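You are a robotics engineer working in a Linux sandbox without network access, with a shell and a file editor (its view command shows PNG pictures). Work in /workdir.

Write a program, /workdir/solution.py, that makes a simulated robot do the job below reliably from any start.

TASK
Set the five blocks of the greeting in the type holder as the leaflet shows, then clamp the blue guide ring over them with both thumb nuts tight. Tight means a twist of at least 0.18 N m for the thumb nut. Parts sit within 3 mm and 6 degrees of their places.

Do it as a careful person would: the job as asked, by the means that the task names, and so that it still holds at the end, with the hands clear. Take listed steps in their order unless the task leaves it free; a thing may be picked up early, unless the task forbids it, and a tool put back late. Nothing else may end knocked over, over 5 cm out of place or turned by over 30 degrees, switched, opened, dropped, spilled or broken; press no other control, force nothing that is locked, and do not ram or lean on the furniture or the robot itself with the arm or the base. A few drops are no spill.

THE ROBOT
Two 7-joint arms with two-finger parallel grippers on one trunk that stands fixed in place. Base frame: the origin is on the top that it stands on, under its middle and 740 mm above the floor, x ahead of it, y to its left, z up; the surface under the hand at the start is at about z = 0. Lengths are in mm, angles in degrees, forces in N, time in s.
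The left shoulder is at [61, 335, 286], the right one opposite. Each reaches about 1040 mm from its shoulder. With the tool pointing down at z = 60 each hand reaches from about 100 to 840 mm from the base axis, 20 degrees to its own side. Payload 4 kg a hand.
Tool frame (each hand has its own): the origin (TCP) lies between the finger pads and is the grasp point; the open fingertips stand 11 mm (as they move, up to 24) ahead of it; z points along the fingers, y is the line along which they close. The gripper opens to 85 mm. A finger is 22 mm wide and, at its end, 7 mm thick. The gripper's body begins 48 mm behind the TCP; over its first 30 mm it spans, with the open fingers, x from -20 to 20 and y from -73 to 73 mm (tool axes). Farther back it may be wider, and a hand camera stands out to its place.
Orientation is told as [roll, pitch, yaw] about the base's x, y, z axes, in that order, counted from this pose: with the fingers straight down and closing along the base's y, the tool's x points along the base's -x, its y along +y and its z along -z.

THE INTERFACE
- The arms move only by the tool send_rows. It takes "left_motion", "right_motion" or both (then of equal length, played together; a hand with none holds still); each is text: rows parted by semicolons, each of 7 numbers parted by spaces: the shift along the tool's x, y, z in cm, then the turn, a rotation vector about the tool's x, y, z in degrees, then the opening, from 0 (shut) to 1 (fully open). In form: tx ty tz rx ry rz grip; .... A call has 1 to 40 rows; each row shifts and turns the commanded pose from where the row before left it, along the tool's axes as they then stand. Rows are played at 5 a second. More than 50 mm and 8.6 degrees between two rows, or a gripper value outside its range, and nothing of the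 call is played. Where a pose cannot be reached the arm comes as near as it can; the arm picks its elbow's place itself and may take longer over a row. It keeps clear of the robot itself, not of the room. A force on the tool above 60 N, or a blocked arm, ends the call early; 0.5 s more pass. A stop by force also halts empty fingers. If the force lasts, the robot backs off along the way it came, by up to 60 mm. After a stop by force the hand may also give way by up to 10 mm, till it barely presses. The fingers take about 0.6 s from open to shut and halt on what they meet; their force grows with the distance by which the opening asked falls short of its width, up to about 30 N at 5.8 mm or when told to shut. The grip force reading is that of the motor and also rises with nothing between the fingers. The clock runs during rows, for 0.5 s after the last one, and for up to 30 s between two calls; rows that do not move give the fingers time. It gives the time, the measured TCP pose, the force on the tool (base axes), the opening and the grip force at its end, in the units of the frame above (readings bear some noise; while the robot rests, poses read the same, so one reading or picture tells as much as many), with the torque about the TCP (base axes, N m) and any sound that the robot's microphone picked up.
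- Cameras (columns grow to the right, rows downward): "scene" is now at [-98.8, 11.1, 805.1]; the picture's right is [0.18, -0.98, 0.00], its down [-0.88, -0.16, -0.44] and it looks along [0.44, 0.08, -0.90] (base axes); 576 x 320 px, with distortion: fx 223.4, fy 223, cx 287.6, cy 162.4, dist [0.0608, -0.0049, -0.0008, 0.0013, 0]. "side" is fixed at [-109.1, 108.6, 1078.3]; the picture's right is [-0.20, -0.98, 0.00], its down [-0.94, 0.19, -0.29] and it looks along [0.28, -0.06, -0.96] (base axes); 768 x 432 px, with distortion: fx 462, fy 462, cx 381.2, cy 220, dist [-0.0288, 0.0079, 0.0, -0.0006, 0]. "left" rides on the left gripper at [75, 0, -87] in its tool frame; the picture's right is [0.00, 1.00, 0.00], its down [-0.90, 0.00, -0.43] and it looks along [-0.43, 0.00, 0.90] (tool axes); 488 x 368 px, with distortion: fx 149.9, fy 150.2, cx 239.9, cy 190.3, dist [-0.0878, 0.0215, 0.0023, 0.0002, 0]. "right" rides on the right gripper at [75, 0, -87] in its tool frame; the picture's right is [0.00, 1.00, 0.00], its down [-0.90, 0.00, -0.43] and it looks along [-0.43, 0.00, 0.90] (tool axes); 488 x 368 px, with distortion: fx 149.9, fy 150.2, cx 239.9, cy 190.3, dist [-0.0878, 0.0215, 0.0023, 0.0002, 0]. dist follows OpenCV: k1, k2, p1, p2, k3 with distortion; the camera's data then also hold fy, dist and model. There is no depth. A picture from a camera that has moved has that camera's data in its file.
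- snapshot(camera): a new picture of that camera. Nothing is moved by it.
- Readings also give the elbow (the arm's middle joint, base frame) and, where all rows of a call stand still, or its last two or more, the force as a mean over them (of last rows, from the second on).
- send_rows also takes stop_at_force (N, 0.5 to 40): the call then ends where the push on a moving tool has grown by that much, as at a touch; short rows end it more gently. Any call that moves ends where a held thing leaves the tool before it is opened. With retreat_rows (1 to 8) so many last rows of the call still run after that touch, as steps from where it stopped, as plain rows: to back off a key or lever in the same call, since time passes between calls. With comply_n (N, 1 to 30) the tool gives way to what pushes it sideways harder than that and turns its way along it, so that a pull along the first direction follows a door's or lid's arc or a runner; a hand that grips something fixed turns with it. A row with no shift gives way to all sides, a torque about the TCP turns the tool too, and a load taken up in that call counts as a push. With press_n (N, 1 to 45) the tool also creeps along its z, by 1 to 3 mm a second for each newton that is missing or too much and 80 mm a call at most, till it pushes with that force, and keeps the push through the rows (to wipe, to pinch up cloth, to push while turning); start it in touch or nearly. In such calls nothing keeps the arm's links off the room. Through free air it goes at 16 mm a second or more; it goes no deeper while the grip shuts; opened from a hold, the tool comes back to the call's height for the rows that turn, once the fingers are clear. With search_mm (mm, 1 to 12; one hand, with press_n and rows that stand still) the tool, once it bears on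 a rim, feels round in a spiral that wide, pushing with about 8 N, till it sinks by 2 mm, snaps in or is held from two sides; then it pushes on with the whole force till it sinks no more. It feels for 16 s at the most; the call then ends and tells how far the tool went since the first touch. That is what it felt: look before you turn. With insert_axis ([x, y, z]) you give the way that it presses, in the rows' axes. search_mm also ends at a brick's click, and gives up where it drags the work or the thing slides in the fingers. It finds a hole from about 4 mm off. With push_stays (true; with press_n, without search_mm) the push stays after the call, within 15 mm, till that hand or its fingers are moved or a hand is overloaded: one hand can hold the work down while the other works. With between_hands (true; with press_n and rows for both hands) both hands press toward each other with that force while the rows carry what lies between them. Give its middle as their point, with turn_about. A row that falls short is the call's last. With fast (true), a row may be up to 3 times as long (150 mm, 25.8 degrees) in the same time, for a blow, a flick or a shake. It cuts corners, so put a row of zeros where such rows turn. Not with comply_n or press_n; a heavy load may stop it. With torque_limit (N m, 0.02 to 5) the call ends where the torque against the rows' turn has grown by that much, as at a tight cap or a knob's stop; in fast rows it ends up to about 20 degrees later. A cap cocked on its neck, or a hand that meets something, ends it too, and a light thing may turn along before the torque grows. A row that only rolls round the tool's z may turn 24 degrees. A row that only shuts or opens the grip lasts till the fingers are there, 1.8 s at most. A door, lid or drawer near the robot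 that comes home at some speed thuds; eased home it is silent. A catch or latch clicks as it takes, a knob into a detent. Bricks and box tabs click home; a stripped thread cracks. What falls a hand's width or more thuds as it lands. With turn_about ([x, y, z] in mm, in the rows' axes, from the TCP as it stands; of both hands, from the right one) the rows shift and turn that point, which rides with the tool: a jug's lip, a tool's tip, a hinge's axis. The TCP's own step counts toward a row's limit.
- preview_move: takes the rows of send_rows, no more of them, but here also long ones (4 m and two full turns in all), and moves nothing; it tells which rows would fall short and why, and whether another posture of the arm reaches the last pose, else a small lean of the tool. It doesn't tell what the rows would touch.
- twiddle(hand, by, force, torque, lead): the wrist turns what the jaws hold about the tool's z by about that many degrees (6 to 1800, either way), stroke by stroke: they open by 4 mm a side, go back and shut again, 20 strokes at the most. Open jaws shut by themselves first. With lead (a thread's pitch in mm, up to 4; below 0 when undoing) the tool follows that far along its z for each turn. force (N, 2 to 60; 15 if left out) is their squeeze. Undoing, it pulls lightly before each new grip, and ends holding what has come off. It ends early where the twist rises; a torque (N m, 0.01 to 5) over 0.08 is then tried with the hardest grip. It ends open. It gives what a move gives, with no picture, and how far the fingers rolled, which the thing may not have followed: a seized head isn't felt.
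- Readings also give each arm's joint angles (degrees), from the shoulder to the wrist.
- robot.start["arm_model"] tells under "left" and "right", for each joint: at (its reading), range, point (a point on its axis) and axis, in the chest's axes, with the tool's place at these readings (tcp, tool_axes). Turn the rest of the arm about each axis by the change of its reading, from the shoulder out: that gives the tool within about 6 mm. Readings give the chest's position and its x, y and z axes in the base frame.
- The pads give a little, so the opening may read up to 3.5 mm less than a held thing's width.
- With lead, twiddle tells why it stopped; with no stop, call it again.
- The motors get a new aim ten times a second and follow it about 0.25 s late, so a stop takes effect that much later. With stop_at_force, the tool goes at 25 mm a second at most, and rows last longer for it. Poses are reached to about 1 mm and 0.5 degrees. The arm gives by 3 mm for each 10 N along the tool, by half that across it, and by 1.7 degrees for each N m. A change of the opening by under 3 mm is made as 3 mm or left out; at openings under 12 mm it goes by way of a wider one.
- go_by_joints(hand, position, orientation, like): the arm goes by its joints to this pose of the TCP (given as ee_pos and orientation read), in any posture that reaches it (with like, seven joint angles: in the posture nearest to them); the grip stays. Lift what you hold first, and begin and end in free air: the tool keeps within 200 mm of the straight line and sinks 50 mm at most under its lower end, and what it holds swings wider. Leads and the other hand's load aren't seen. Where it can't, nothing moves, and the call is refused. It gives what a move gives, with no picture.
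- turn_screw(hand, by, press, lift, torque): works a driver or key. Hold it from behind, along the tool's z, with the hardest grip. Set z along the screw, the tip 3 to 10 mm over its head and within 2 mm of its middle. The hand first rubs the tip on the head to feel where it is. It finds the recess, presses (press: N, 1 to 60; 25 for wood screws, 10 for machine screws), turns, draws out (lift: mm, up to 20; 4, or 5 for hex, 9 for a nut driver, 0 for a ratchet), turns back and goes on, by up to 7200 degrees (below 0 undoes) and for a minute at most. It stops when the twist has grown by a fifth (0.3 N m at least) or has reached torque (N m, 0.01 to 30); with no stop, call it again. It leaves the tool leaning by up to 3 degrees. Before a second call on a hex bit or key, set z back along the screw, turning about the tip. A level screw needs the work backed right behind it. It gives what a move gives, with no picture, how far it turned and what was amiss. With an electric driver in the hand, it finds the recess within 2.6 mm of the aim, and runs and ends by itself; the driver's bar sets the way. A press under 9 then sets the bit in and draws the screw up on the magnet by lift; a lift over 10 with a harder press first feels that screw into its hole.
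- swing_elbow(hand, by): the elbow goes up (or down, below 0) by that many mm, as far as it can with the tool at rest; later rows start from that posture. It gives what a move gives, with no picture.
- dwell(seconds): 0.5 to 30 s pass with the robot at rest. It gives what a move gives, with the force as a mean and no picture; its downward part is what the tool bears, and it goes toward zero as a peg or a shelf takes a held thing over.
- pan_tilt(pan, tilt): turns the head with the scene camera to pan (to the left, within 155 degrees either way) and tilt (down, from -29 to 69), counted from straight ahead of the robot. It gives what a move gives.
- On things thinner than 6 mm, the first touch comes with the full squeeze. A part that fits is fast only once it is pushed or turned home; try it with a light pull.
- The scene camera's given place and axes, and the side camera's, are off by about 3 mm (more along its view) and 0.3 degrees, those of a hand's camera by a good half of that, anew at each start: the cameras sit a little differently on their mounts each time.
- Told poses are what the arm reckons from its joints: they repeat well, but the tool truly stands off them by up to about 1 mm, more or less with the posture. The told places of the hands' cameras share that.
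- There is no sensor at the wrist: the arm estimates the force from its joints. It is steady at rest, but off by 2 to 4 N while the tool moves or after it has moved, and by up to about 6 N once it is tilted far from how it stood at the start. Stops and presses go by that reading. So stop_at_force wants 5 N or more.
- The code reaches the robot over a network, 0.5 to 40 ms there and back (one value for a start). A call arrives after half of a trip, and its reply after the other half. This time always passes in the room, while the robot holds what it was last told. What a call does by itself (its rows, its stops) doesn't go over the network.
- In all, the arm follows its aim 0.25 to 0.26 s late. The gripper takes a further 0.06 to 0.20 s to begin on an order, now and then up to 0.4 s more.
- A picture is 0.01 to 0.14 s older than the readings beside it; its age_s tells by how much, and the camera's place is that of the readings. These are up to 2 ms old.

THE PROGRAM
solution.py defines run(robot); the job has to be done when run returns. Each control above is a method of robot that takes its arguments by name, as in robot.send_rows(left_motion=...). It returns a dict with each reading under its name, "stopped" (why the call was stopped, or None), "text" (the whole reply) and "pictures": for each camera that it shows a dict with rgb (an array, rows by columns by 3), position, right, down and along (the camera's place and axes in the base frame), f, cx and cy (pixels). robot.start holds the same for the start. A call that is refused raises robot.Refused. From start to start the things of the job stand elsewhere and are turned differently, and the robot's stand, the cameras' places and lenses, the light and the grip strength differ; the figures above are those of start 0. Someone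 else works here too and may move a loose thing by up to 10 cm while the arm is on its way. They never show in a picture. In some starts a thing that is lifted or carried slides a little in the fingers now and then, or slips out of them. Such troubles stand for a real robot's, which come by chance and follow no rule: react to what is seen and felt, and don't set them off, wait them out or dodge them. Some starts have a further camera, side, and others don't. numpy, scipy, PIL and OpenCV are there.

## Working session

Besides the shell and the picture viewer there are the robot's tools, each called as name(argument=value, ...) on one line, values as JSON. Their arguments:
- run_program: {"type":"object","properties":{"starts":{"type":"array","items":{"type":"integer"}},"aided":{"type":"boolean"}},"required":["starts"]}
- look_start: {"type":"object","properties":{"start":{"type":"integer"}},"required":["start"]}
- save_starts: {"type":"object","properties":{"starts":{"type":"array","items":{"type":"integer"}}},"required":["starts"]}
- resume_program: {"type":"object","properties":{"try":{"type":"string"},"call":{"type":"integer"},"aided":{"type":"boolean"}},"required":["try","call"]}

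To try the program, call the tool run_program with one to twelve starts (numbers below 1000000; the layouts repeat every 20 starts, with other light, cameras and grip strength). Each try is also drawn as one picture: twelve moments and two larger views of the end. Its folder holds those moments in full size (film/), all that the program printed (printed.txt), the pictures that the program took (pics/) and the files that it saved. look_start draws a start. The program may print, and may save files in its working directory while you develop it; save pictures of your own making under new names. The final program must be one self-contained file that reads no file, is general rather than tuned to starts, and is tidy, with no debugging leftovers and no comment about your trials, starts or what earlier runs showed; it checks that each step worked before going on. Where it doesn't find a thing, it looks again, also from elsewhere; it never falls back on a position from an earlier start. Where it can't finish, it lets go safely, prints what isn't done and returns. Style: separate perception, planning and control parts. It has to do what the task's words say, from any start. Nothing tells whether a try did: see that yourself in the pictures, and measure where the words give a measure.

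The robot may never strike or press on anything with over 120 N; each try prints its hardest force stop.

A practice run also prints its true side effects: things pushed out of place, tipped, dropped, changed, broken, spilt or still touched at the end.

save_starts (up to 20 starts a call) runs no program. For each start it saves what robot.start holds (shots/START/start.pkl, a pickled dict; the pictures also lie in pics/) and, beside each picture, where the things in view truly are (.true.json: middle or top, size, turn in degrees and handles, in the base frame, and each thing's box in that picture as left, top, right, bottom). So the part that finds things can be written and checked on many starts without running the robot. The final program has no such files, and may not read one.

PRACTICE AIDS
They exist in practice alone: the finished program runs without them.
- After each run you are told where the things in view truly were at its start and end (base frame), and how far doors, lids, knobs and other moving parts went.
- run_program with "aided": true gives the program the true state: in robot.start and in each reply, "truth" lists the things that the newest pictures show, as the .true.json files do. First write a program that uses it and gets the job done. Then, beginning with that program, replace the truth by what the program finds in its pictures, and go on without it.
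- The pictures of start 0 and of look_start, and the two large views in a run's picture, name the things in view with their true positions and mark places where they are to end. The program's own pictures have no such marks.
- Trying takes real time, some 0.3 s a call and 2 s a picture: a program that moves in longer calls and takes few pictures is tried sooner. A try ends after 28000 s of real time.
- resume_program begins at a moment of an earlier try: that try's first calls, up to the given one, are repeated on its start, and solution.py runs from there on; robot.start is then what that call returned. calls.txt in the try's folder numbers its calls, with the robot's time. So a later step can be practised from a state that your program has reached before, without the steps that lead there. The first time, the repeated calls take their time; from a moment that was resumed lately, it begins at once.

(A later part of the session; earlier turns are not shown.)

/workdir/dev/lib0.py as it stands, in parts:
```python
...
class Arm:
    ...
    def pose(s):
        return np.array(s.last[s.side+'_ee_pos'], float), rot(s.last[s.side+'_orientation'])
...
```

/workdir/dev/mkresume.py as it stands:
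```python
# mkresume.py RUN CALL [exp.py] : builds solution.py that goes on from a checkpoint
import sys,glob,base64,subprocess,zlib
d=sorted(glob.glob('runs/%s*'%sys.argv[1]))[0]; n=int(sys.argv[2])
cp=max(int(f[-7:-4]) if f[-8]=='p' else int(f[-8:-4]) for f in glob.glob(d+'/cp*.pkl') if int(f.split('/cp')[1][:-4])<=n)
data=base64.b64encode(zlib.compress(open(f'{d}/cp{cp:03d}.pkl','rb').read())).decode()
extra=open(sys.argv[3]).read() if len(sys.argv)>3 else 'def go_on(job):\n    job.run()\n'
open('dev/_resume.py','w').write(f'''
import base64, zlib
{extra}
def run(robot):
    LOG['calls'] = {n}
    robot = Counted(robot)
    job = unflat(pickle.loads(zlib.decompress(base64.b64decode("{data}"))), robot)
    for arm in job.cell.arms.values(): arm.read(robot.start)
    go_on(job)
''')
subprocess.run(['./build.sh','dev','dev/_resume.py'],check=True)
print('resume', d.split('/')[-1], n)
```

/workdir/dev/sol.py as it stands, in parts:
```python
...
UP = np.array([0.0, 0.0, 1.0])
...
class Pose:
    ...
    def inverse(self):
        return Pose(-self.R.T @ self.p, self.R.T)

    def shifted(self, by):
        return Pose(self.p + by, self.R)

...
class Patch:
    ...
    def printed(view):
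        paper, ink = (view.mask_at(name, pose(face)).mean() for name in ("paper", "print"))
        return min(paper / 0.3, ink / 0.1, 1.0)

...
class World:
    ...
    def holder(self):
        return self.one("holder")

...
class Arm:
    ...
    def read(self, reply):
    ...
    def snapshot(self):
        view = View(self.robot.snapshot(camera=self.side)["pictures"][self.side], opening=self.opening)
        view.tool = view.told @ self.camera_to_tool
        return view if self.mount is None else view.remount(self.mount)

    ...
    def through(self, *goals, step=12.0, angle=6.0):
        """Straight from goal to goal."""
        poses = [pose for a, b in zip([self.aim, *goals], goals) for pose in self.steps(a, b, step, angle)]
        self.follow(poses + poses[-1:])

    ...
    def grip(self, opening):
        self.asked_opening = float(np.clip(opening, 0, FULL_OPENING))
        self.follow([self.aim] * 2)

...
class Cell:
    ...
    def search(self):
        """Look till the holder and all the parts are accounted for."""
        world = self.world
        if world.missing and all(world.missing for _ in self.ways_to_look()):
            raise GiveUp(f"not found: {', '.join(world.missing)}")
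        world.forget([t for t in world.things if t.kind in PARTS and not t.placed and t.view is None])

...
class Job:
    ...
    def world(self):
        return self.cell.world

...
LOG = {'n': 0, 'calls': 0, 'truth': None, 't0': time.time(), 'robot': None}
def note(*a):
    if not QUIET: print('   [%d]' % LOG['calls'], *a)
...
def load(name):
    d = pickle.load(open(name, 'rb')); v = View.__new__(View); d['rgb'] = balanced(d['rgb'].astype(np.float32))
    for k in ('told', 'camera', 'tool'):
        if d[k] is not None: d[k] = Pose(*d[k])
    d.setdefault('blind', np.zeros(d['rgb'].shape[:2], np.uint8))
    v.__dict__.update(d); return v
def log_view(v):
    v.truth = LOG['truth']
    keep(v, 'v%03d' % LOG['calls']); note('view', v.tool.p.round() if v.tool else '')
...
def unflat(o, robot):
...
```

View /workdir/dev/v.png

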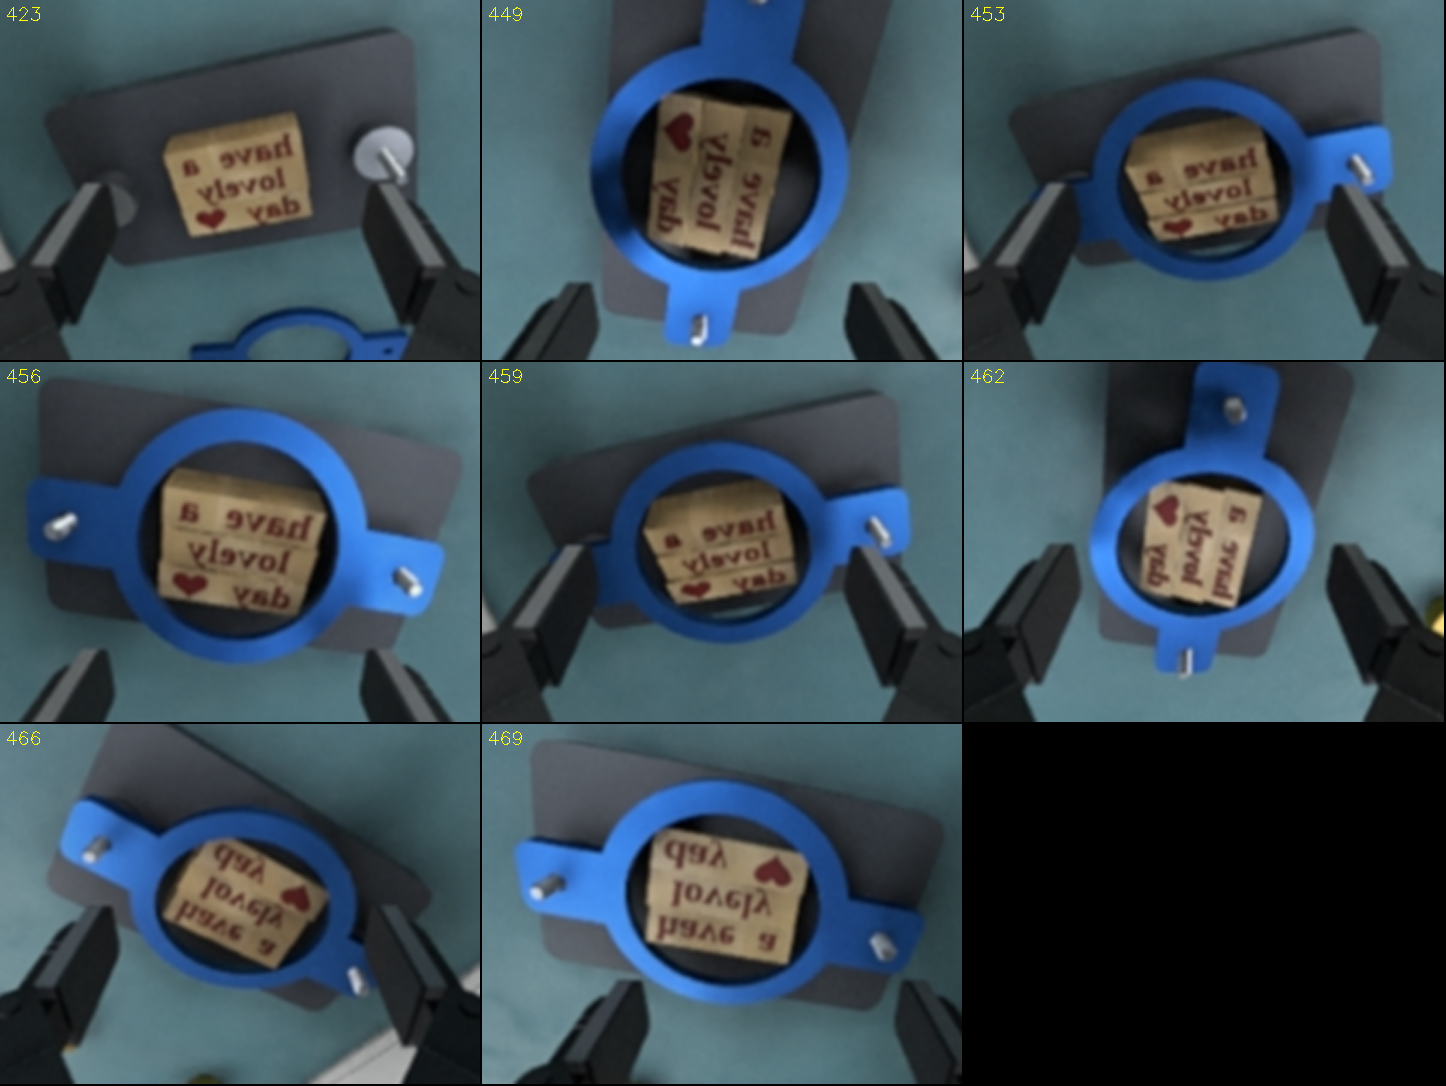

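```bash
cd /workdir; sed -n 1,75p src/f_plan.py; sed -n 438,446p runs/022_start21/calls.txt; cat > dev/e40.py <<'E'
def where(arm, H, tag):
    v = arm.snapshot(); log_view(v)
    F = np.array(arm.reply[arm.side+'_wrist_force'])
    note(tag, 'tool', H.inverse()(arm.pose.p).round(2), 'F', (H.R.T@F).round(1), arm.opening, [(t['name'][:6], t['centre'][2], t['tilt']) for t in LOG['truth'] or [] if 'guide' in t['name'] or 'block' in t['name']])

def go_on(job):
    arm = job.cell.arms['left']; arm.aim = arm.pose; arm.asked_opening = 0.0
    H = job.world.holder.pose
    where(arm, H, 'down')
    arm.grip(16.2)
    where(arm, H, 'opened')
    arm.through(arm.aim.shifted(UP*10), step=4)
    where(arm, H, 'up')
E
python3 dev/mkresume.py 022_start21 443 dev/e40.py
```

```text
# ======================================================================================
# Planning: where a hand can be
# ======================================================================================

UPPER_ARM, FOREARM = 420.8, 314.3
WRIST_LIMIT = 152.0         # of the wrist's turn; beyond it the arm has to swing its elbow out
LEAST_SLANT = 9.0           # of the upper arm; where it stands upright, the shoulder may turn over
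HANDY_RADIUS = 460.0        # from an arm's foot, where it has the most freedom
TURNING_RADIUS = 490.0      # from there on the hand can lean far to both sides
SAFE_HEIGHT = 54.0          # everything on the table is lower than this
ARM_GAP = 45.0              # between a parked hand and the arm that works

TABLE = Solid(Pose((0, 0, -100)), (3000, 3000, 100), margin=1.0)
ROBOT_SOLIDS = [Solid.rod((0, 0, 0), (0, 0, 60), 47), Solid(Pose((0, 0, 80)), (42, 22, 25), margin=2.5),
                Solid.rod((-5, 0, 100), (-120, 0, 700), 22), Solid.rod((-130, 0, 700), (-130, 0, 950), 120),
                *(Solid.rod((*axis, 0), (*axis, SHOULDER_Z + 55), 52, 6.0) for axis in ARM_AXIS.values())]


def room_solids(leaflet):
    """The leaflet, the wall behind it, and the parts of the robot that stand still."""
    half, top = LEAFLET_WIDTH / 2 + 8, LEAFLET_HEIGHT * np.array([0, LEAFLET_LEAN, 1])
    slope = Pose(top / 2, turn((-np.degrees(np.arctan(LEAFLET_LEAN)), 0, 0)))
    return ROBOT_SOLIDS + [
        Solid(leaflet @ slope @ Pose((0, 35, 0)), (half, 35, np.linalg.norm(top) / 2), margin=7.0),
        Solid(leaflet @ Pose((0, (top[1] + LEAFLET_DEPTH) / 2, top[2] / 2)), (half, (LEAFLET_DEPTH - top[1]) / 2, top[2] / 2), margin=10.0),
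        Solid(leaflet @ Pose((0, LEAFLET_DEPTH + 1000, 0)), (3000, 1000, 3000), margin=15.0)]


def solids(world, but=(), margin=2.5):
    return [TABLE] + room_solids(world.leaflet) + [s for t in world.things if t not in but for s in thing_solids(t, margin)]


@lru_cache(maxsize=None)
def hand_balls(opening):
    """Balls (x, y, z, radius) in the tool's frame that fill the hand."""
    half, tip = opening / 2, finger_reach(opening)
    finger = [(x, half + 3.5, tip - back, 3.5) for x in (-7.5, 0, 7.5) for back in (3.5, 11, 19, 27, 35)]
    finger += [(x, half + out, tip - back, 3.5) for x in (-7, 0, 7) for out, back in ((9, 9), (9, 16), (10.5, 23), (13, 30))]
    for x in (-7, 7):
        finger += [(x, half + 18, tip - 48, 12), (x, 35 + 0.3 * opening, -52, 13), (x, 45 + 0.18 * opening, -72 - 0.15 * opening, 14)]
    finger += [(0, 15, -68, 22), (60, 25, -152, 30)]
    body = [(0, 0, z, 44) for z in (-110, -150, -190, -230, -270, -310)] + [(82, 0, -100, 21), (52, 0, -113, 14)]
    return np.array(finger + [(x, -y, z, r) for x, y, z, r in finger] + body, float)


def outline_points(kind):
    """Points on the outside of a thing, in its own frame."""
    if kind == "ring":
        rim = [RING_OUTER * heading(a) for a in range(0, 360, 20)]
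        tabs = [(s * x, y, 0) for s in (1, -1) for x in (52, 63, TAB_END) for y in (-TAB_WIDTH / 2, 0, TAB_WIDTH / 2)]
        return np.array(rim + tabs) - UP * RING_THICK
    if kind == "holder":
        return Edges.rectangle(*PLATE, 7.0, BRIGHT, 0.0, 8.0).points
    return np.vstack([corners(kind) * [x, 1, 1] for x in (1.0, 0.5, 0.0)])


class Posture:
    """How an arm stands with its elbow up, for each of some tool poses."""

    def __init__(self, side, poses):
        self.axes = np.array([pose.R for pose in poses])
        self.wrists = np.array([pose.p for pose in poses]) - WRIST_TO_TCP * self.axes[..., 2]
        shoulder = np.r_[ARM_AXIS[side], SHOULDER_Z]
        way = self.wrists - shoulder
        self.stretch, self.radius = np.linalg.norm(way, axis=1), np.hypot(way[:, 0], way[:, 1]) + 1e-9
        self.outward = way * [1, 1, 0] / self.radius[:, None]
        spread = np.arccos(np.clip((UPPER_ARM ** 2 + self.stretch ** 2 - FOREARM ** 2) / (2 * UPPER_ARM * self.stretch), -1, 1))
        slant = np.arctan2(self.radius, way[:, 2]) - spread
        self.elbows = shoulder + UPPER_ARM * (self.outward * np.sin(slant)[:, None] + np.outer(np.cos(slant), UP))
        self.slant = np.degrees(slant)

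    @cached_property
    def wrist_angles(self):
        """The last three joints, as the right arm counts them: the forearm's roll, the wrist's bend and the wrist's turn."""
        def angle(a, b, axis):
438 634.0 s send_rows
439 635.2 s send_rows
440 635.2 s snapshot
441 636.9 s send_rows
442 639.6 s send_rows
443 641.7 s send_rows
444 643.0 s send_rows
445 644.5 s send_rows
446 646.2 s send_rows
resume 022_start21 443
```

resume_program(try="022_start21", call=443, aided=true)

```text
start 21: the program ran to its end; ended at 644 s after 5 calls; force stops 0; side effects: none; picture: runs/026_start21/film.png
truly, at the start (base frame, mm): type holder middle [411.0, 166.0, 22.0], turned -35.0 degrees; have type block middle [281.0, 279.0, 12.0], turned -104.0 degrees; shortest type block middle [358.0, 447.0, 12.0], turned 132.0 degrees; day type block middle [287.0, 441.0, 12.0], turned 174.0 degrees; heart type block middle [379.0, 294.0, 12.0], turned 141.0 degrees; lovely type block middle [259.0, 137.0, 12.0], turned -179.0 degrees; guide ring middle [163.0, -46.0, 15.0], turned -160.0 degrees; thumb nut middle [377.0, 3.0, 8.0], turned 41.0 degrees; thumb nut middle [297.0, 69.0, 8.0], turned 45.0 degrees; leaflet middle [513.0, -72.0, 133.0], turned -132.0 degrees; ring rest middle [163.0, -46.0, 6.0], turned -160.0 degrees
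truly, at the end (base frame, mm): type holder middle [411.0, 166.0, 22.0], turned -35.0 degrees; have type block middle [397.0, 161.0, 21.0], turned 145.0 degrees; shortest type block middle [419.0, 145.0, 20.0], turned 145.0 degrees; day type block middle [410.0, 185.0, 19.0], turned 146.0 degrees; heart type block middle [433.0, 170.0, 19.0], turned 146.0 degrees; lovely type block middle [411.0, 168.0, 19.0], turned 146.0 degrees; guide ring middle [409.0, 164.0, 44.0], turned -35.0 degrees; thumb nut middle [377.0, 3.0, 8.0], turned 41.0 degrees; thumb nut middle [297.0, 69.0, 8.0], turned 45.0 degrees; leaflet middle [513.0, -72.0, 133.0], turned -132.0 degrees; ring rest middle [163.0, -47.0, 6.0], turned -160.0 degrees
   [444] view [393. 134.  50.]
   [444] down tool [-1.64 37.67 50.2 ] F [ 0.1 -0.5 -0.4] 0.0 [('have t', 18.0, 0), ('shorte', 18.0, 0), ('day ty', 18.0, 0), ('heart ', 18.0, 0), ('lovely', 18.0, 0), ('guide ', 44.0, 36)]
   [446] view [392. 134.  50.]
   [446] opened tool [-1.62 38.53 50.5 ] F [1.4 0.8 3.1] 16.4 [('have t', 21.0, 13), ('shorte', 20.0, 14), ('day ty', 19.0, 13), ('heart ', 19.0, 13), ('lovely', 19.0, 13), ('guide ', 48.0, 44)]
   [448] view [392. 135.  58.]
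   [448] up tool [-0.92 37.68 58.7 ] F [-0.2 -1.2 -3.6] 16.0 [('have t', 21.0, 13), ('shorte', 20.0, 13), ('day ty', 19.0, 13), ('heart ', 19.0, 13), ('lovely', 19.0, 13), ('guide ', 44.0, 33)]
```

```bash
cd /workdir; sed -n 47,84p runs/022_start21/printed.txt | cut -c1-200; sed -n 131,152p runs/022_start21/printed.txt | cut -c1-200; python3 - <<'E'
import sys; sys.path.insert(0,'dev')
from sol import *
for s in (21,19,6,22,23,25,29):
    job=unflat(pickle.load(open(f'runs/022_start{s}/cp000.pkl','rb')),type('R',(),{'Refused':Exception}))
    print(s,[a.camera_to_tool.inverse().p.round(2) for a in job.cell.arms.values()])
E
```

```text
   [31] move a left True False 0 from [359.01 447.44  11.49] yaw 132.73 tilt 0.00 to [418.2  144.67  17.56] yaw 145.59 tilt 0.04 tool [359.01 447.43  36.38] yaw -47.27 tilt 180.00 14.0
   [35] view [360. 448.  78.]
   [35] track heart [ 2.3 -0.6 -0.3] 0.097
   [35] sureness heart 1.38
   [35] track have [ 2.5 -0.6 -0.4] 0.118
   [35] sureness have 0.64
   [35] track a [ 0.3 -0.3 -0.4] 0.059
   [35] sureness a 0.29
   [38] grip a 14.0 [-0.2  0.3  0.6  0.   0.1 -0.2]
   [39] likeness 0.94
   [39] in hand a [-2.2   0.6   0.01 -0.   -0.   -0.  ]
   [43] view [392. 164.  90.]
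   [43] holder fit [411.18 166.33   0.24] yaw 145.57 tilt 0.01 0.86 129 39
   [43] track nut [0.9 0.4 0. ] 0.066
   [43] identify [298.  69.  12.] 777 [('a', 0.183), ('nut', 0.063)]
   [43] likeness 0.96
   [43] in hand a [-0.1 -0.2  0.   0.  -0.   0. ]
   [45] settle [-0.31 -0.35 -0.04  0.02 -0.15 -0.03]
   [46] view [421. 148.  69.]
   [46] likeness 0.96
   [46] in hand a [ 0.2 -0.   0.   0.  -0.   0. ]
   [49] height [ 1.9 -2.5  5.5]
   [50] pushed [ 1.3 -1.1  5.5] [-2.0, 5.7, 2.9]
== checkpoint 52 ['have'] real 249
   [56] hint ring [151. -43.  18.] 0 0.0 False
   [60] view [144.  -7.  64.]
   [60] ring fit [163.11 -46.18  18.47] yaw -159.86 tilt 0.32 0.97 162 28 32 32.0
   [63] view [381. 183.  64.]
   [63] holder fit [411.47 166.59   0.1 ] yaw 145.72 tilt 0.03 0.94 195 34
   [63] track nut [0.6 0.1 0. ] 0.072
   [66] view [412. 178.  64.]
   [66] holder fit [411.12 166.52   0.08] yaw 145.53 tilt 0.02 0.96 108 24
   [66] track heart [-0.5 -0.6  0.1] 0.065
   [66] sureness heart 2.38
   [66] track have [-0.  -0.4  0.1] 0.127
   [66] sureness have 0.95
   [66] sits a [(0.98, [-0.6, -2.3]), (0.98, [-0.3, -1.9])]
== checkpoint 66 ['a'] real 303
   [103] move a left True False 0 from [360.37  80.73  11.5 ] yaw 150.11 tilt 0.00 to [417.98 144.83  17.17] yaw 145.58 tilt 0.03 tool [360.37  80.73  36.39] yaw -29.89 tilt 180.00 14.0
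   [107] view [362.  82.  77.]
   [107] holder fit [410.96 166.23   0.12] yaw 145.70 tilt 0.01 0.98 82 16
   [107] track nut [0.4 0.  0. ] 0.056
   [107] track a [ 0.3  0.2 -0.4] 0.054
   [107] sureness a 0.71
   [110] grip a 14.0 [ 0.2  0.3 -0.3  0.1  0.1  0.1]
   [111] likeness 0.97
   [111] in hand a [-0.2   0.3   0.01  0.    0.   -0.  ]
   [115] view [391. 165.  89.]
   [115] holder fit [411.19 166.32   0.35] yaw 145.54 tilt 0.01 0.87 132 38
   [115] track nut [-0.1 -0.3 -0. ] 0.069
   [115] track nut [ 0.9 -0.8  0. ] 0.062
   [115] likeness 0.97
   [115] in hand a [-0.2 -0.   0.   0.  -0.   0. ]
   [117] settle [ 0.37 -0.6   0.96 -0.19  0.24 -0.36]
   [118] view [419. 149.  67.]
   [118] likeness 0.96
   [118] in hand a [-0.   0.1  0.   0.  -0.  -0. ]
   [120] height [ 2.1 -2.4  5.5]
   [121] pushed [0.1 1.  5.5] [-4.0, 2.7, -1.5]
== checkpoint 123 ['have'] real 465
21 [array([ 74.51,   0.37, -88.41]), array([ 74.79,  -0.5 , -87.29])]
19 [array([ 75.  ,   0.39, -88.  ]), array([ 74.51,   0.16, -87.41])]
6 [array([ 75.2 ,  -0.52, -88.1 ]), array([ 75.8 ,   0.27, -87.5 ])]
22 [array([ 75.31,  -0.8 , -88.31]), array([ 75.7 ,   0.16, -87.3 ])]
23 [array([ 75.7 ,   0.41, -87.91]), array([ 75.1 ,   0.57, -87.3 ])]
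25 [array([ 75.61,  -0.05, -88.11]), array([ 75.  ,   0.65, -87.3 ])]
29 [array([ 75.61,   0.47, -88.21]), array([ 74.76,   0.51, -87.38])]
```

```bash
cd /workdir; python3 - <<'E'
import re,glob
import numpy as np
S={"a": (-1, 1), "have": (1, 1), "heart": (-1, -1), "day": (1, -1)}
rows={k:[] for k in S}
for d in sorted(glob.glob('runs/01[789]_*')+glob.glob('runs/02[12]_*')):
    kind=None; L=open(d+'/printed.txt').read().splitlines()
    for i,l in enumerate(L):
        m=re.search(r'\] move (\w+)',l)
        if m: kind=m.group(1)
        if '] pushed' in l and kind in S:
            n=re.findall(r'\[([^\]]*)\]',l); p=np.array(n[1].split(),float); F=np.array(n[2].split(','),float)
            s=next((x for x in L[i:] if f'] sits {kind} ' in x),'')
            sh=np.array([[float(a),float(b)] for a,b in re.findall(r'\[(-?[\d.]+), (-?[\d.]+)\]',s)]).mean(0) if s else np.full(2,np.nan)
            rows[kind].append((d[5:],p[:2]*S[kind],p[2],np.hypot(*F[:2]),F[2],sh*S[kind]))
np.set_printoptions(precision=1,suppress=True)
for k,v in rows.items():
    print(k)
    for r in v: print('  %-14s'%r[0],r[1],r[2],'F %.1f %.1f'%(r[3],r[4]),r[5])
E
```

```text
a
  017_start0     [0.7 0.7] 6.0 F 3.8 1.3 [0.6 0.4]
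  017_start7     [-0.1 -0.7] 7.1 F 3.4 -0.6 [0.2 0.4]
  018_start10    [0.1 1.6] 7.4 F 2.2 -2.0 [-0.1 -0.2]
  018_start11    [-0.2 -0.3] 6.4 F 3.4 -1.5 [0.1 0.3]
  018_start16    [0.8 0.3] 6.6 F 5.7 1.4 [0.2 0.6]
  018_start8     [1.3 0.7] 5.6 F 3.0 0.8 [-1.   0.8]
  019_start12    [-0.7 -0.4] 6.9 F 4.5 -1.0 [0.2 0.6]
  019_start13    [1.4 0.1] 5.9 F 2.3 1.7 [0.1 0.7]
  019_start14    [1.4 0.8] 7.7 F 5.3 -0.1 [nan nan]
  019_start16    [1.1 0.1] 5.3 F 3.3 1.8 [0.2 0.5]
  021_start14    [1.6 0.8] 6.9 F 7.1 -1.7 [-0.   0.2]
  021_start15    [-1.7  0.4] 7.5 F 5.0 0.3 [ 0.4 -0.2]
  021_start17    [0.3 0.5] 6.0 F 1.6 -0.1 [0.2 0.2]
  021_start18    [-0.7 -0.4] 5.9 F 4.5 6.1 [-0.3  0.6]
  022_start19    [1.1 0.4] 6.3 F 3.3 4.0 [0.  0.9]
  022_start21    [-1.3 -1.1] 5.5 F 6.0 2.9 [ 0.4 -2.1]
  022_start21    [-0.1  1. ] 5.5 F 4.8 -1.5 [0.2 0.3]
  022_start22    [-0.4 -0.6] 5.6 F 7.1 4.8 [0.2 0.4]
  022_start23    [0.3 0.5] 5.9 F 3.0 2.1 [0.5 0.3]
  022_start24    [1.2 1.3] 5.1 F 1.0 0.6 [-0.   0.2]
  022_start25    [1.  0.6] 6.0 F 1.8 -0.3 [0.2 0.5]
  022_start29    [-0.7  0. ] 5.9 F 2.7 2.6 [-1.2  0.6]
  022_start6     [-0.5  0.8] 5.8 F 4.9 1.5 [0.2 0.3]
have
  017_start0     [0.4 0.5] 5.2 F 4.0 1.2 [0.3 0.7]
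  017_start7     [ 0.1 -0.5] 5.8 F 3.5 -0.5 [-0.3  0.3]
  018_start10    [0.3 1.5] 5.4 F 1.1 -2.0 [-0.4  0.1]
  018_start11    [-0.5  0. ] 7.0 F 2.6 -2.3 [0.2 0.6]
  018_start16    [-0.6  0.8] 6.8 F 3.3 1.6 [0.5 0.5]
  018_start8     [0.6 0.9] 5.3 F 2.6 -0.6 [0.3 0.4]
  019_start12    [ 0.5 -0.1] 7.0 F 5.2 -0.1 [-0.1  0.4]
  019_start13    [0.2 0.5] 7.2 F 1.2 1.0 [-0.2  0.6]
  019_start16    [-0.2  0.6] 6.5 F 1.9 0.6 [0.4 0.6]
  021_start14    [-1.4  0.6] 6.9 F 4.7 -0.1 [0.  0.6]
  021_start15    [0.1 0.8] 5.8 F 2.0 1.2 [0.2 0.6]
  021_start17    [0.1 1.1] 6.9 F 1.7 -0.8 [0.  0.5]
  021_start18    [-0.3  0.8] 5.7 F 2.2 4.8 [-0.3  0.6]
  022_start19    [0.1 0.2] 6.0 F 2.4 3.7 [0.9 0.6]
  022_start21    [0.  1.1] 6.6 F 2.6 -0.5 [-0.2 -0.1]
  022_start22    [ 0.6 -0.3] 7.1 F 5.2 -1.1 [-0.2  0.6]
  022_start23    [0.5 1. ] 5.8 F 1.9 2.6 [-0.2  0.6]
  022_start24    [0.2 1.8] 5.2 F 0.9 0.9 [-0.2  0.2]
  022_start25    [ 0.6 -0.1] 6.0 F 3.6 2.1 [-0.3  0.5]
  022_start29    [0.1 0.3] 6.0 F 3.7 3.4 [0.1 0.6]
  022_start6     [ 0.4 -0. ] 7.1 F 3.7 -0.7 [-0.3  0.2]
heart
  017_start0     [0.5 0.9] 5.6 F 2.9 2.4 [0.8 0.5]
  017_start7     [-0.1  1.7] 7.2 F 3.8 -0.7 [0.3 0. ]
  018_start10    [-0.5 -1. ] 7.0 F 5.1 -2.2 [0.4 0.3]
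  018_start11    [1.2 0.4] 6.2 F 2.2 -2.8 [0.4 0.6]
  018_start16    [1.  0.7] 6.5 F 2.8 1.7 [-0.1  0.5]
  018_start8     [0.1 1.1] 5.7 F 1.3 2.7 [0.2 0.3]
  019_start12    [0.5 0.7] 5.7 F 2.7 0.2 [0.3 0.2]
  019_start13    [-0.1  1.1] 6.3 F 4.8 7.8 [0.4 0.3]
  019_start16    [0.2 0. ] 5.3 F 3.9 2.8 [-1.1  0.6]
  021_start14    [ 1.  -0.4] 6.0 F 2.2 1.7 [-0.2  0.5]
  021_start15    [-1.3 -0.4] 6.9 F 5.5 0.6 [0.5 0.5]
  021_start17    [ 0.5 -0.2] 5.9 F 4.6 -0.8 [0.3 0.6]
  021_start18    [0.1 0.8] 5.8 F 5.8 3.1 [ 0.6 -1.2]
  022_start19    [0.7 1.1] 6.1 F 3.6 3.3 [0.4 0.3]
  022_start21    [-0.5 -0.7] 6.6 F 7.8 0.2 [0.7 0.6]
  022_start22    [-0.3  0.9] 5.5 F 7.7 1.9 [0.1 0.6]
  022_start23    [-0.5 -0.2] 6.1 F 4.3 1.5 [ 0.4 -1.6]
  022_start24    [0.9 0.8] 6.1 F 2.7 -0.3 [0.7 0.4]
  022_start25    [-0.8  0.7] 7.5 F 2.7 -0.5 [0.2 0.2]
  022_start29    [0.7 0.6] 5.7 F 4.3 3.2 [0.5 0.7]
  022_start6     [-0.4  1. ] 5.7 F 6.1 5.6 [0.6 0.3]
day
  017_start0     [0.5 0.5] 5.2 F 3.1 2.0 [0.  0.7]
  017_start7     [0.7 1.4] 6.8 F 1.0 -0.2 [0.  0.9]
  018_start10    [ 0.3 -1.2] 5.6 F 4.5 0.3 [0.3 0.4]
  018_start11    [-0.1  1.7] 6.3 F 0.7 -2.3 [0.7 0.2]
  018_start8     [0.5 0.9] 5.7 F 0.8 3.5 [0.2 0.6]
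  019_start12    [0.4 0.8] 5.0 F 4.4 4.9 [0.1 0.2]
  019_start13    [0.4 1. ] 5.9 F 2.4 0.6 [-0.3  0.3]
  019_start16    [-0.4  0.3] 5.4 F 4.7 3.3 [0.8 0.7]
  021_start14    [-1.1 -0.7] 6.8 F 2.7 0.5 [0.3 0.4]
  021_start15    [1.1 0.3] 5.3 F 5.5 6.0 [-0.3  0.4]
  021_start17    [ 0.5 -0.3] 6.2 F 4.5 0.2 [-0.3  0.8]
  021_start18    [0.8 0.9] 6.1 F 4.4 1.0 [0.4 0.3]
  022_start19    [0.1 1.1] 6.4 F 0.6 0.0 [0.3 0.3]
  022_start21    [ 0.8 -1. ] 6.6 F 2.7 -0.6 [-0.2  1. ]
  022_start22    [0.4 1.4] 7.0 F 2.3 -0.3 [0.1 0.3]
  022_start23    [0.2 0.5] 5.9 F 3.6 1.7 [-0.2  0.5]
  022_start24    [-0.   0.4] 6.3 F 5.2 1.8 [0.4 0.6]
  022_start25    [-0.4  1.2] 6.8 F 2.4 0.4 [-0.3  0.6]
  022_start29    [-0.5 -0.4] 5.6 F 4.1 1.2 [0.4 0.4]
  022_start6     [ 1.  -0.1] 5.9 F 6.3 3.7 [-0.2  0.7]
```

```bash
cd /workdir; awk 'NR>1021' runs/022_start21/printed.txt | grep  "checkpoint\|Trying\|move \|peck\|twiddle\|pressed\|hint" | cut -c1-190 | tail -90; grep -n "move ring" runs/022_start21/printed.txt | cut -c1-50
```

```text
   [1057] hint heart [416. 148.  21.] 0 0.0 True
   [1070] hint have [424. 175.  32.] 0 0.0 True
   [1083] hint heart [416. 148.  21.] 0 0.0 True
   [1096] hint have [423. 176.  30.] 0 0.0 True
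   [1109] hint heart [416. 148.  22.] 0 0.0 True
   [1122] hint have [425. 175.  31.] 0 0.0 True
   [1135] hint heart [416. 148.  21.] 0 0.0 True
   [1148] hint have [426. 174.  25.] 0 0.0 True
   [1161] hint heart [416. 148.  22.] 0 0.0 True
   [1174] hint have [425. 174.  31.] 0 0.0 True
   [1187] hint heart [416. 148.  21.] 0 0.0 True
   [1200] hint have [425. 174.  31.] 0 0.0 True
   [1213] hint heart [416. 148.  21.] 0 0.0 True
   [1226] hint have [424. 175.  33.] 0 0.0 True
   [1263] hint holder [411. 166.   0.] 0 0.0 False
   [1268] hint unknown [121. -47.  12.] 0 0.56 False
   [1271] hint unknown [121. -47.  12.] 1 0.56 False
   [1274] hint unknown [121. -47.  12.] 2 0.56 False
   [1288] hint unknown [121. -47.  12.] 3 0.56 False
   [1301] hint unknown [205. 611.  12.] 2 1.36 False
   [1317] hint day [160. 636.   7.] 0 0.0 True
   [1330] hint day [136. 677.   7.] 0 0.0 True
   [1343] hint heart [167. 634.   7.] 0 0.0 True
   [1356] hint holder [411. 167.   0.] 0 0.0 False
   [1360] move have left False True 0 from [423.93 173.27  33.75] yaw 151.62 tilt 48.53 to [460.  260.   11.5] yaw 90.00 tilt 0.00 tool [403.01 162.33  59.95] yaw -49.01 tilt 138.86 14.0
Trying again: the grip on the have is not as wide as it should be
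== checkpoint 1369 ['a'] real 7759
   [1370] hint have [424. 173.  34.] 0 0.0 True
   [1384] hint a [390. 163.  22.] 0 0.0 True
   [1397] hint have [422. 169.  37.] 0 0.0 True
   [1410] move have left False True 0 from [422.65 167.96  37.99] yaw 27.57 tilt 83.30 to [520.  220.   11.5] yaw 90.00 tilt 0.00 tool [413.03 140.36  59.84] yaw -21.25 tilt 122.43 14.0
Trying again: the grip on the have is not as wide as it should be
== checkpoint 1417 ['a'] real 7986
   [1418] hint have [423. 168.  38.] 0 0.0 True
   [1433] move have left False True 0 from [425.63 173.83  31.37] yaw 139.80 tilt 38.89 to [460.  260.   11.5] yaw 90.00 tilt 0.00 tool [411.61 172.7   62.8 ] yaw -52.20 tilt 158.90 14.0
Trying again: the grip on the have is not as wide as it should be
== checkpoint 1441 ['a'] real 8074
   [1442] hint have [426. 174.  31.] 0 0.0 True
   [1457] hint a [390. 165.  22.] 0 0.0 True
   [1470] move have right False True 1 from [412.13 149.13  23.75] yaw -18.71 tilt 159.25 to [360.  80.  18.] yaw -90.00 tilt 90.00 tool [392.28 160.73  53.06] yaw 2.51 tilt 121.59 14.0
Trying again: the grip on the have is not as wide as it should be
== checkpoint 1481 ['a'] real 8252
   [1482] hint have [412. 149.  24.] 0 0.0 True
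   [1497] move ring left False True 0 from [411.03 165.72  32.57] yaw -34.39 tilt 6.54 to [500. 300.   6.] yaw 0.00 tilt 0.00 tool [427.4  198.65  58.14] yaw -35.78 tilt 166.33 11.2
Trying again: the grip on the ring is not as wide as it should be
== checkpoint 1504 ['heart'] real 8306
   [1505] hint ring [411. 166.  33.] 0 0.0 True
   [1519] move ring left False True 0 from [411.64 166.48  30.89] yaw 145.52 tilt 0.01 to [500. 300.   6.] yaw 180.00 tilt 0.00 tool [433.78 198.72  48.79] yaw -34.48 tilt 179.99 11.2
== checkpoint 1534 ['heart'] real 8355
   [1534] hint ring [499. 301.   7.] 0 0.0 True
   [1547] hint lovely [412. 166.  17.] 0 0.0 True
== checkpoint 1567 ['ring'] real 8423
   [1567] move ring left True False 0 from [498.76 301.44   6.  ] yaw -0.44 tilt 0.00 to [411.35 166.76  30.86] yaw -34.48 tilt 0.02 tool [498.46 262.34  25.5 ] yaw -0.44 tilt 180.00 11.2
   [1587] peck [0. 0.] [-0.8 -0.5 -1.2 -0.1 -0.   0.3]
== checkpoint 1589 ['nut'] real 8462
== checkpoint 1597 ['nut'] real 8472
   [1597] move nut left True False 0 from [296.99  68.31   6.87] yaw -0.00 tilt 0.09 to [461.1  132.65  38.57] yaw 10.58 tilt 0.00 tool [296.97  68.29  27.33] yaw -45.00 tilt 179.91 25.8
   [1618] peck [0. 0.] [ 0.7 -0.1 12.4 -0.1  0.1  0.1]
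   [1621] peck [0.6 0. ] [ 1.1 -0.5 12.1 -0.1  0.1  0.1]
   [1624] peck [-0.6  0. ] [-0.1  0.3 12.2 -0.1  0.1  0.1]
   [1627] peck [0.  0.6] [ 0.4 -0.6 12.1 -0.1  0.1  0.1]
   [1630] peck [-0.  -0.6] [ 1.   0.1 12.3 -0.1  0.1  0.1]
   [1633] peck [0.8 0.8] [ 0.9 -1.2 12.3 -0.1  0.1  0.1]
   [1636] peck [0.  1.2] [-0.5 -1.  12.1 -0.1  0.1  0.1]
   [1639] peck [-0.8  0.8] [-1.5 -0.3  5.3 -0.1  0.1  0.1]
   [1640] twiddle [459.8 132.   62.9] 39.2 4275.1 ['fingers rolled: 920.0', 'strokes: 6']
   [1641] twiddle [459.8 131.7  60.3] 38.8 4346.7 ['fingers rolled: 900.0', 'strokes: 6']
   [1642] twiddle [459.6 132.6  60.5] 39.2 4420.5 ['fingers rolled: 720.0', 'strokes: 7']
   [1643] twiddle [459.9 130.9  61.3] 39.6 4497.0 ['fingers rolled: 473.0', 'strokes: 7']
   [1644] twiddle [460.3 131.2  61.5] 38.4 4506.2 ['fingers rolled: 120.0', 'strokes: 2']
   [1645] twiddle [460.  131.5  61.8] 38.8 4543.9 ['fingers rolled: 203.0', 'strokes: 4']
   [1650] pressed -0.3
== checkpoint 1651 ['nut'] real 9072
== checkpoint 1651 ['nut'] real 9072
   [1651] move nut left True False 0 from [377.65   3.01   7.56] yaw 0.00 tilt 0.01 to [362.05 200.53  38.49] yaw 10.43 tilt 0.00 tool [377.64   3.01  28.02] yaw -45.00 tilt 179.99 25.8
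   [1669] peck [0. 0.] [ 0.5  0.2 12.8 -0.1 -0.1 -0.1]
   [1672] peck [0.6 0. ] [ 1.  -0.3 12.8 -0.1 -0.1 -0.1]
   [1675] peck [-0.6  0. ] [-0.2  0.6 12.9 -0.1 -0.1 -0.1]
   [1678] peck [0.  0.6] [-0.9 -0.6 12.  -0.1 -0.1 -0.1]
   [1681] peck [-0.  -0.6] [ 0.7  0.7 12.7 -0.1 -0.1 -0.1]
   [1684] peck [0.8 0.8] [ 0.9 -1.2 12.7 -0.1 -0.1 -0.1]
   [1689] peck [0.  1.2] [-1.4 -0.5  5.4 -0.1 -0.1 -0. ]
   [1690] twiddle [361.1 199.6  61.8] 38.8 4668.8 ['fingers rolled: 930.0', 'strokes: 6']
   [1691] twiddle [361.  199.8  60.1] 38.4 4740.3 ['fingers rolled: 900.0', 'strokes: 6']
   [1692] twiddle [360.2 199.4  59.2] 38.4 4799.9 ['fingers rolled: 428.0', 'strokes: 6']
   [1693] twiddle [360.3 199.6  60.9] 38.8 4872.9 ['fingers rolled: 313.0', 'strokes: 10']
   [1694] twiddle [360.2 199.3  60.8] 39.6 4885.5 ['fingers rolled: 21.0', 'strokes: 2']
   [1699] pressed -0.3
== checkpoint 1700 [] real 9606
== checkpoint 1700 [] real 9606
343:   [350] move ring left True False 0 from [163
379:   [389] move ring left False True 0 from [389
408:   [423] move ring left True False 0 from [499
7172:   [1497] move ring left False True 0 from [4
7192:   [1519] move ring left False True 0 from [4
7240:   [1567] move ring left True False 0 from [4
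```

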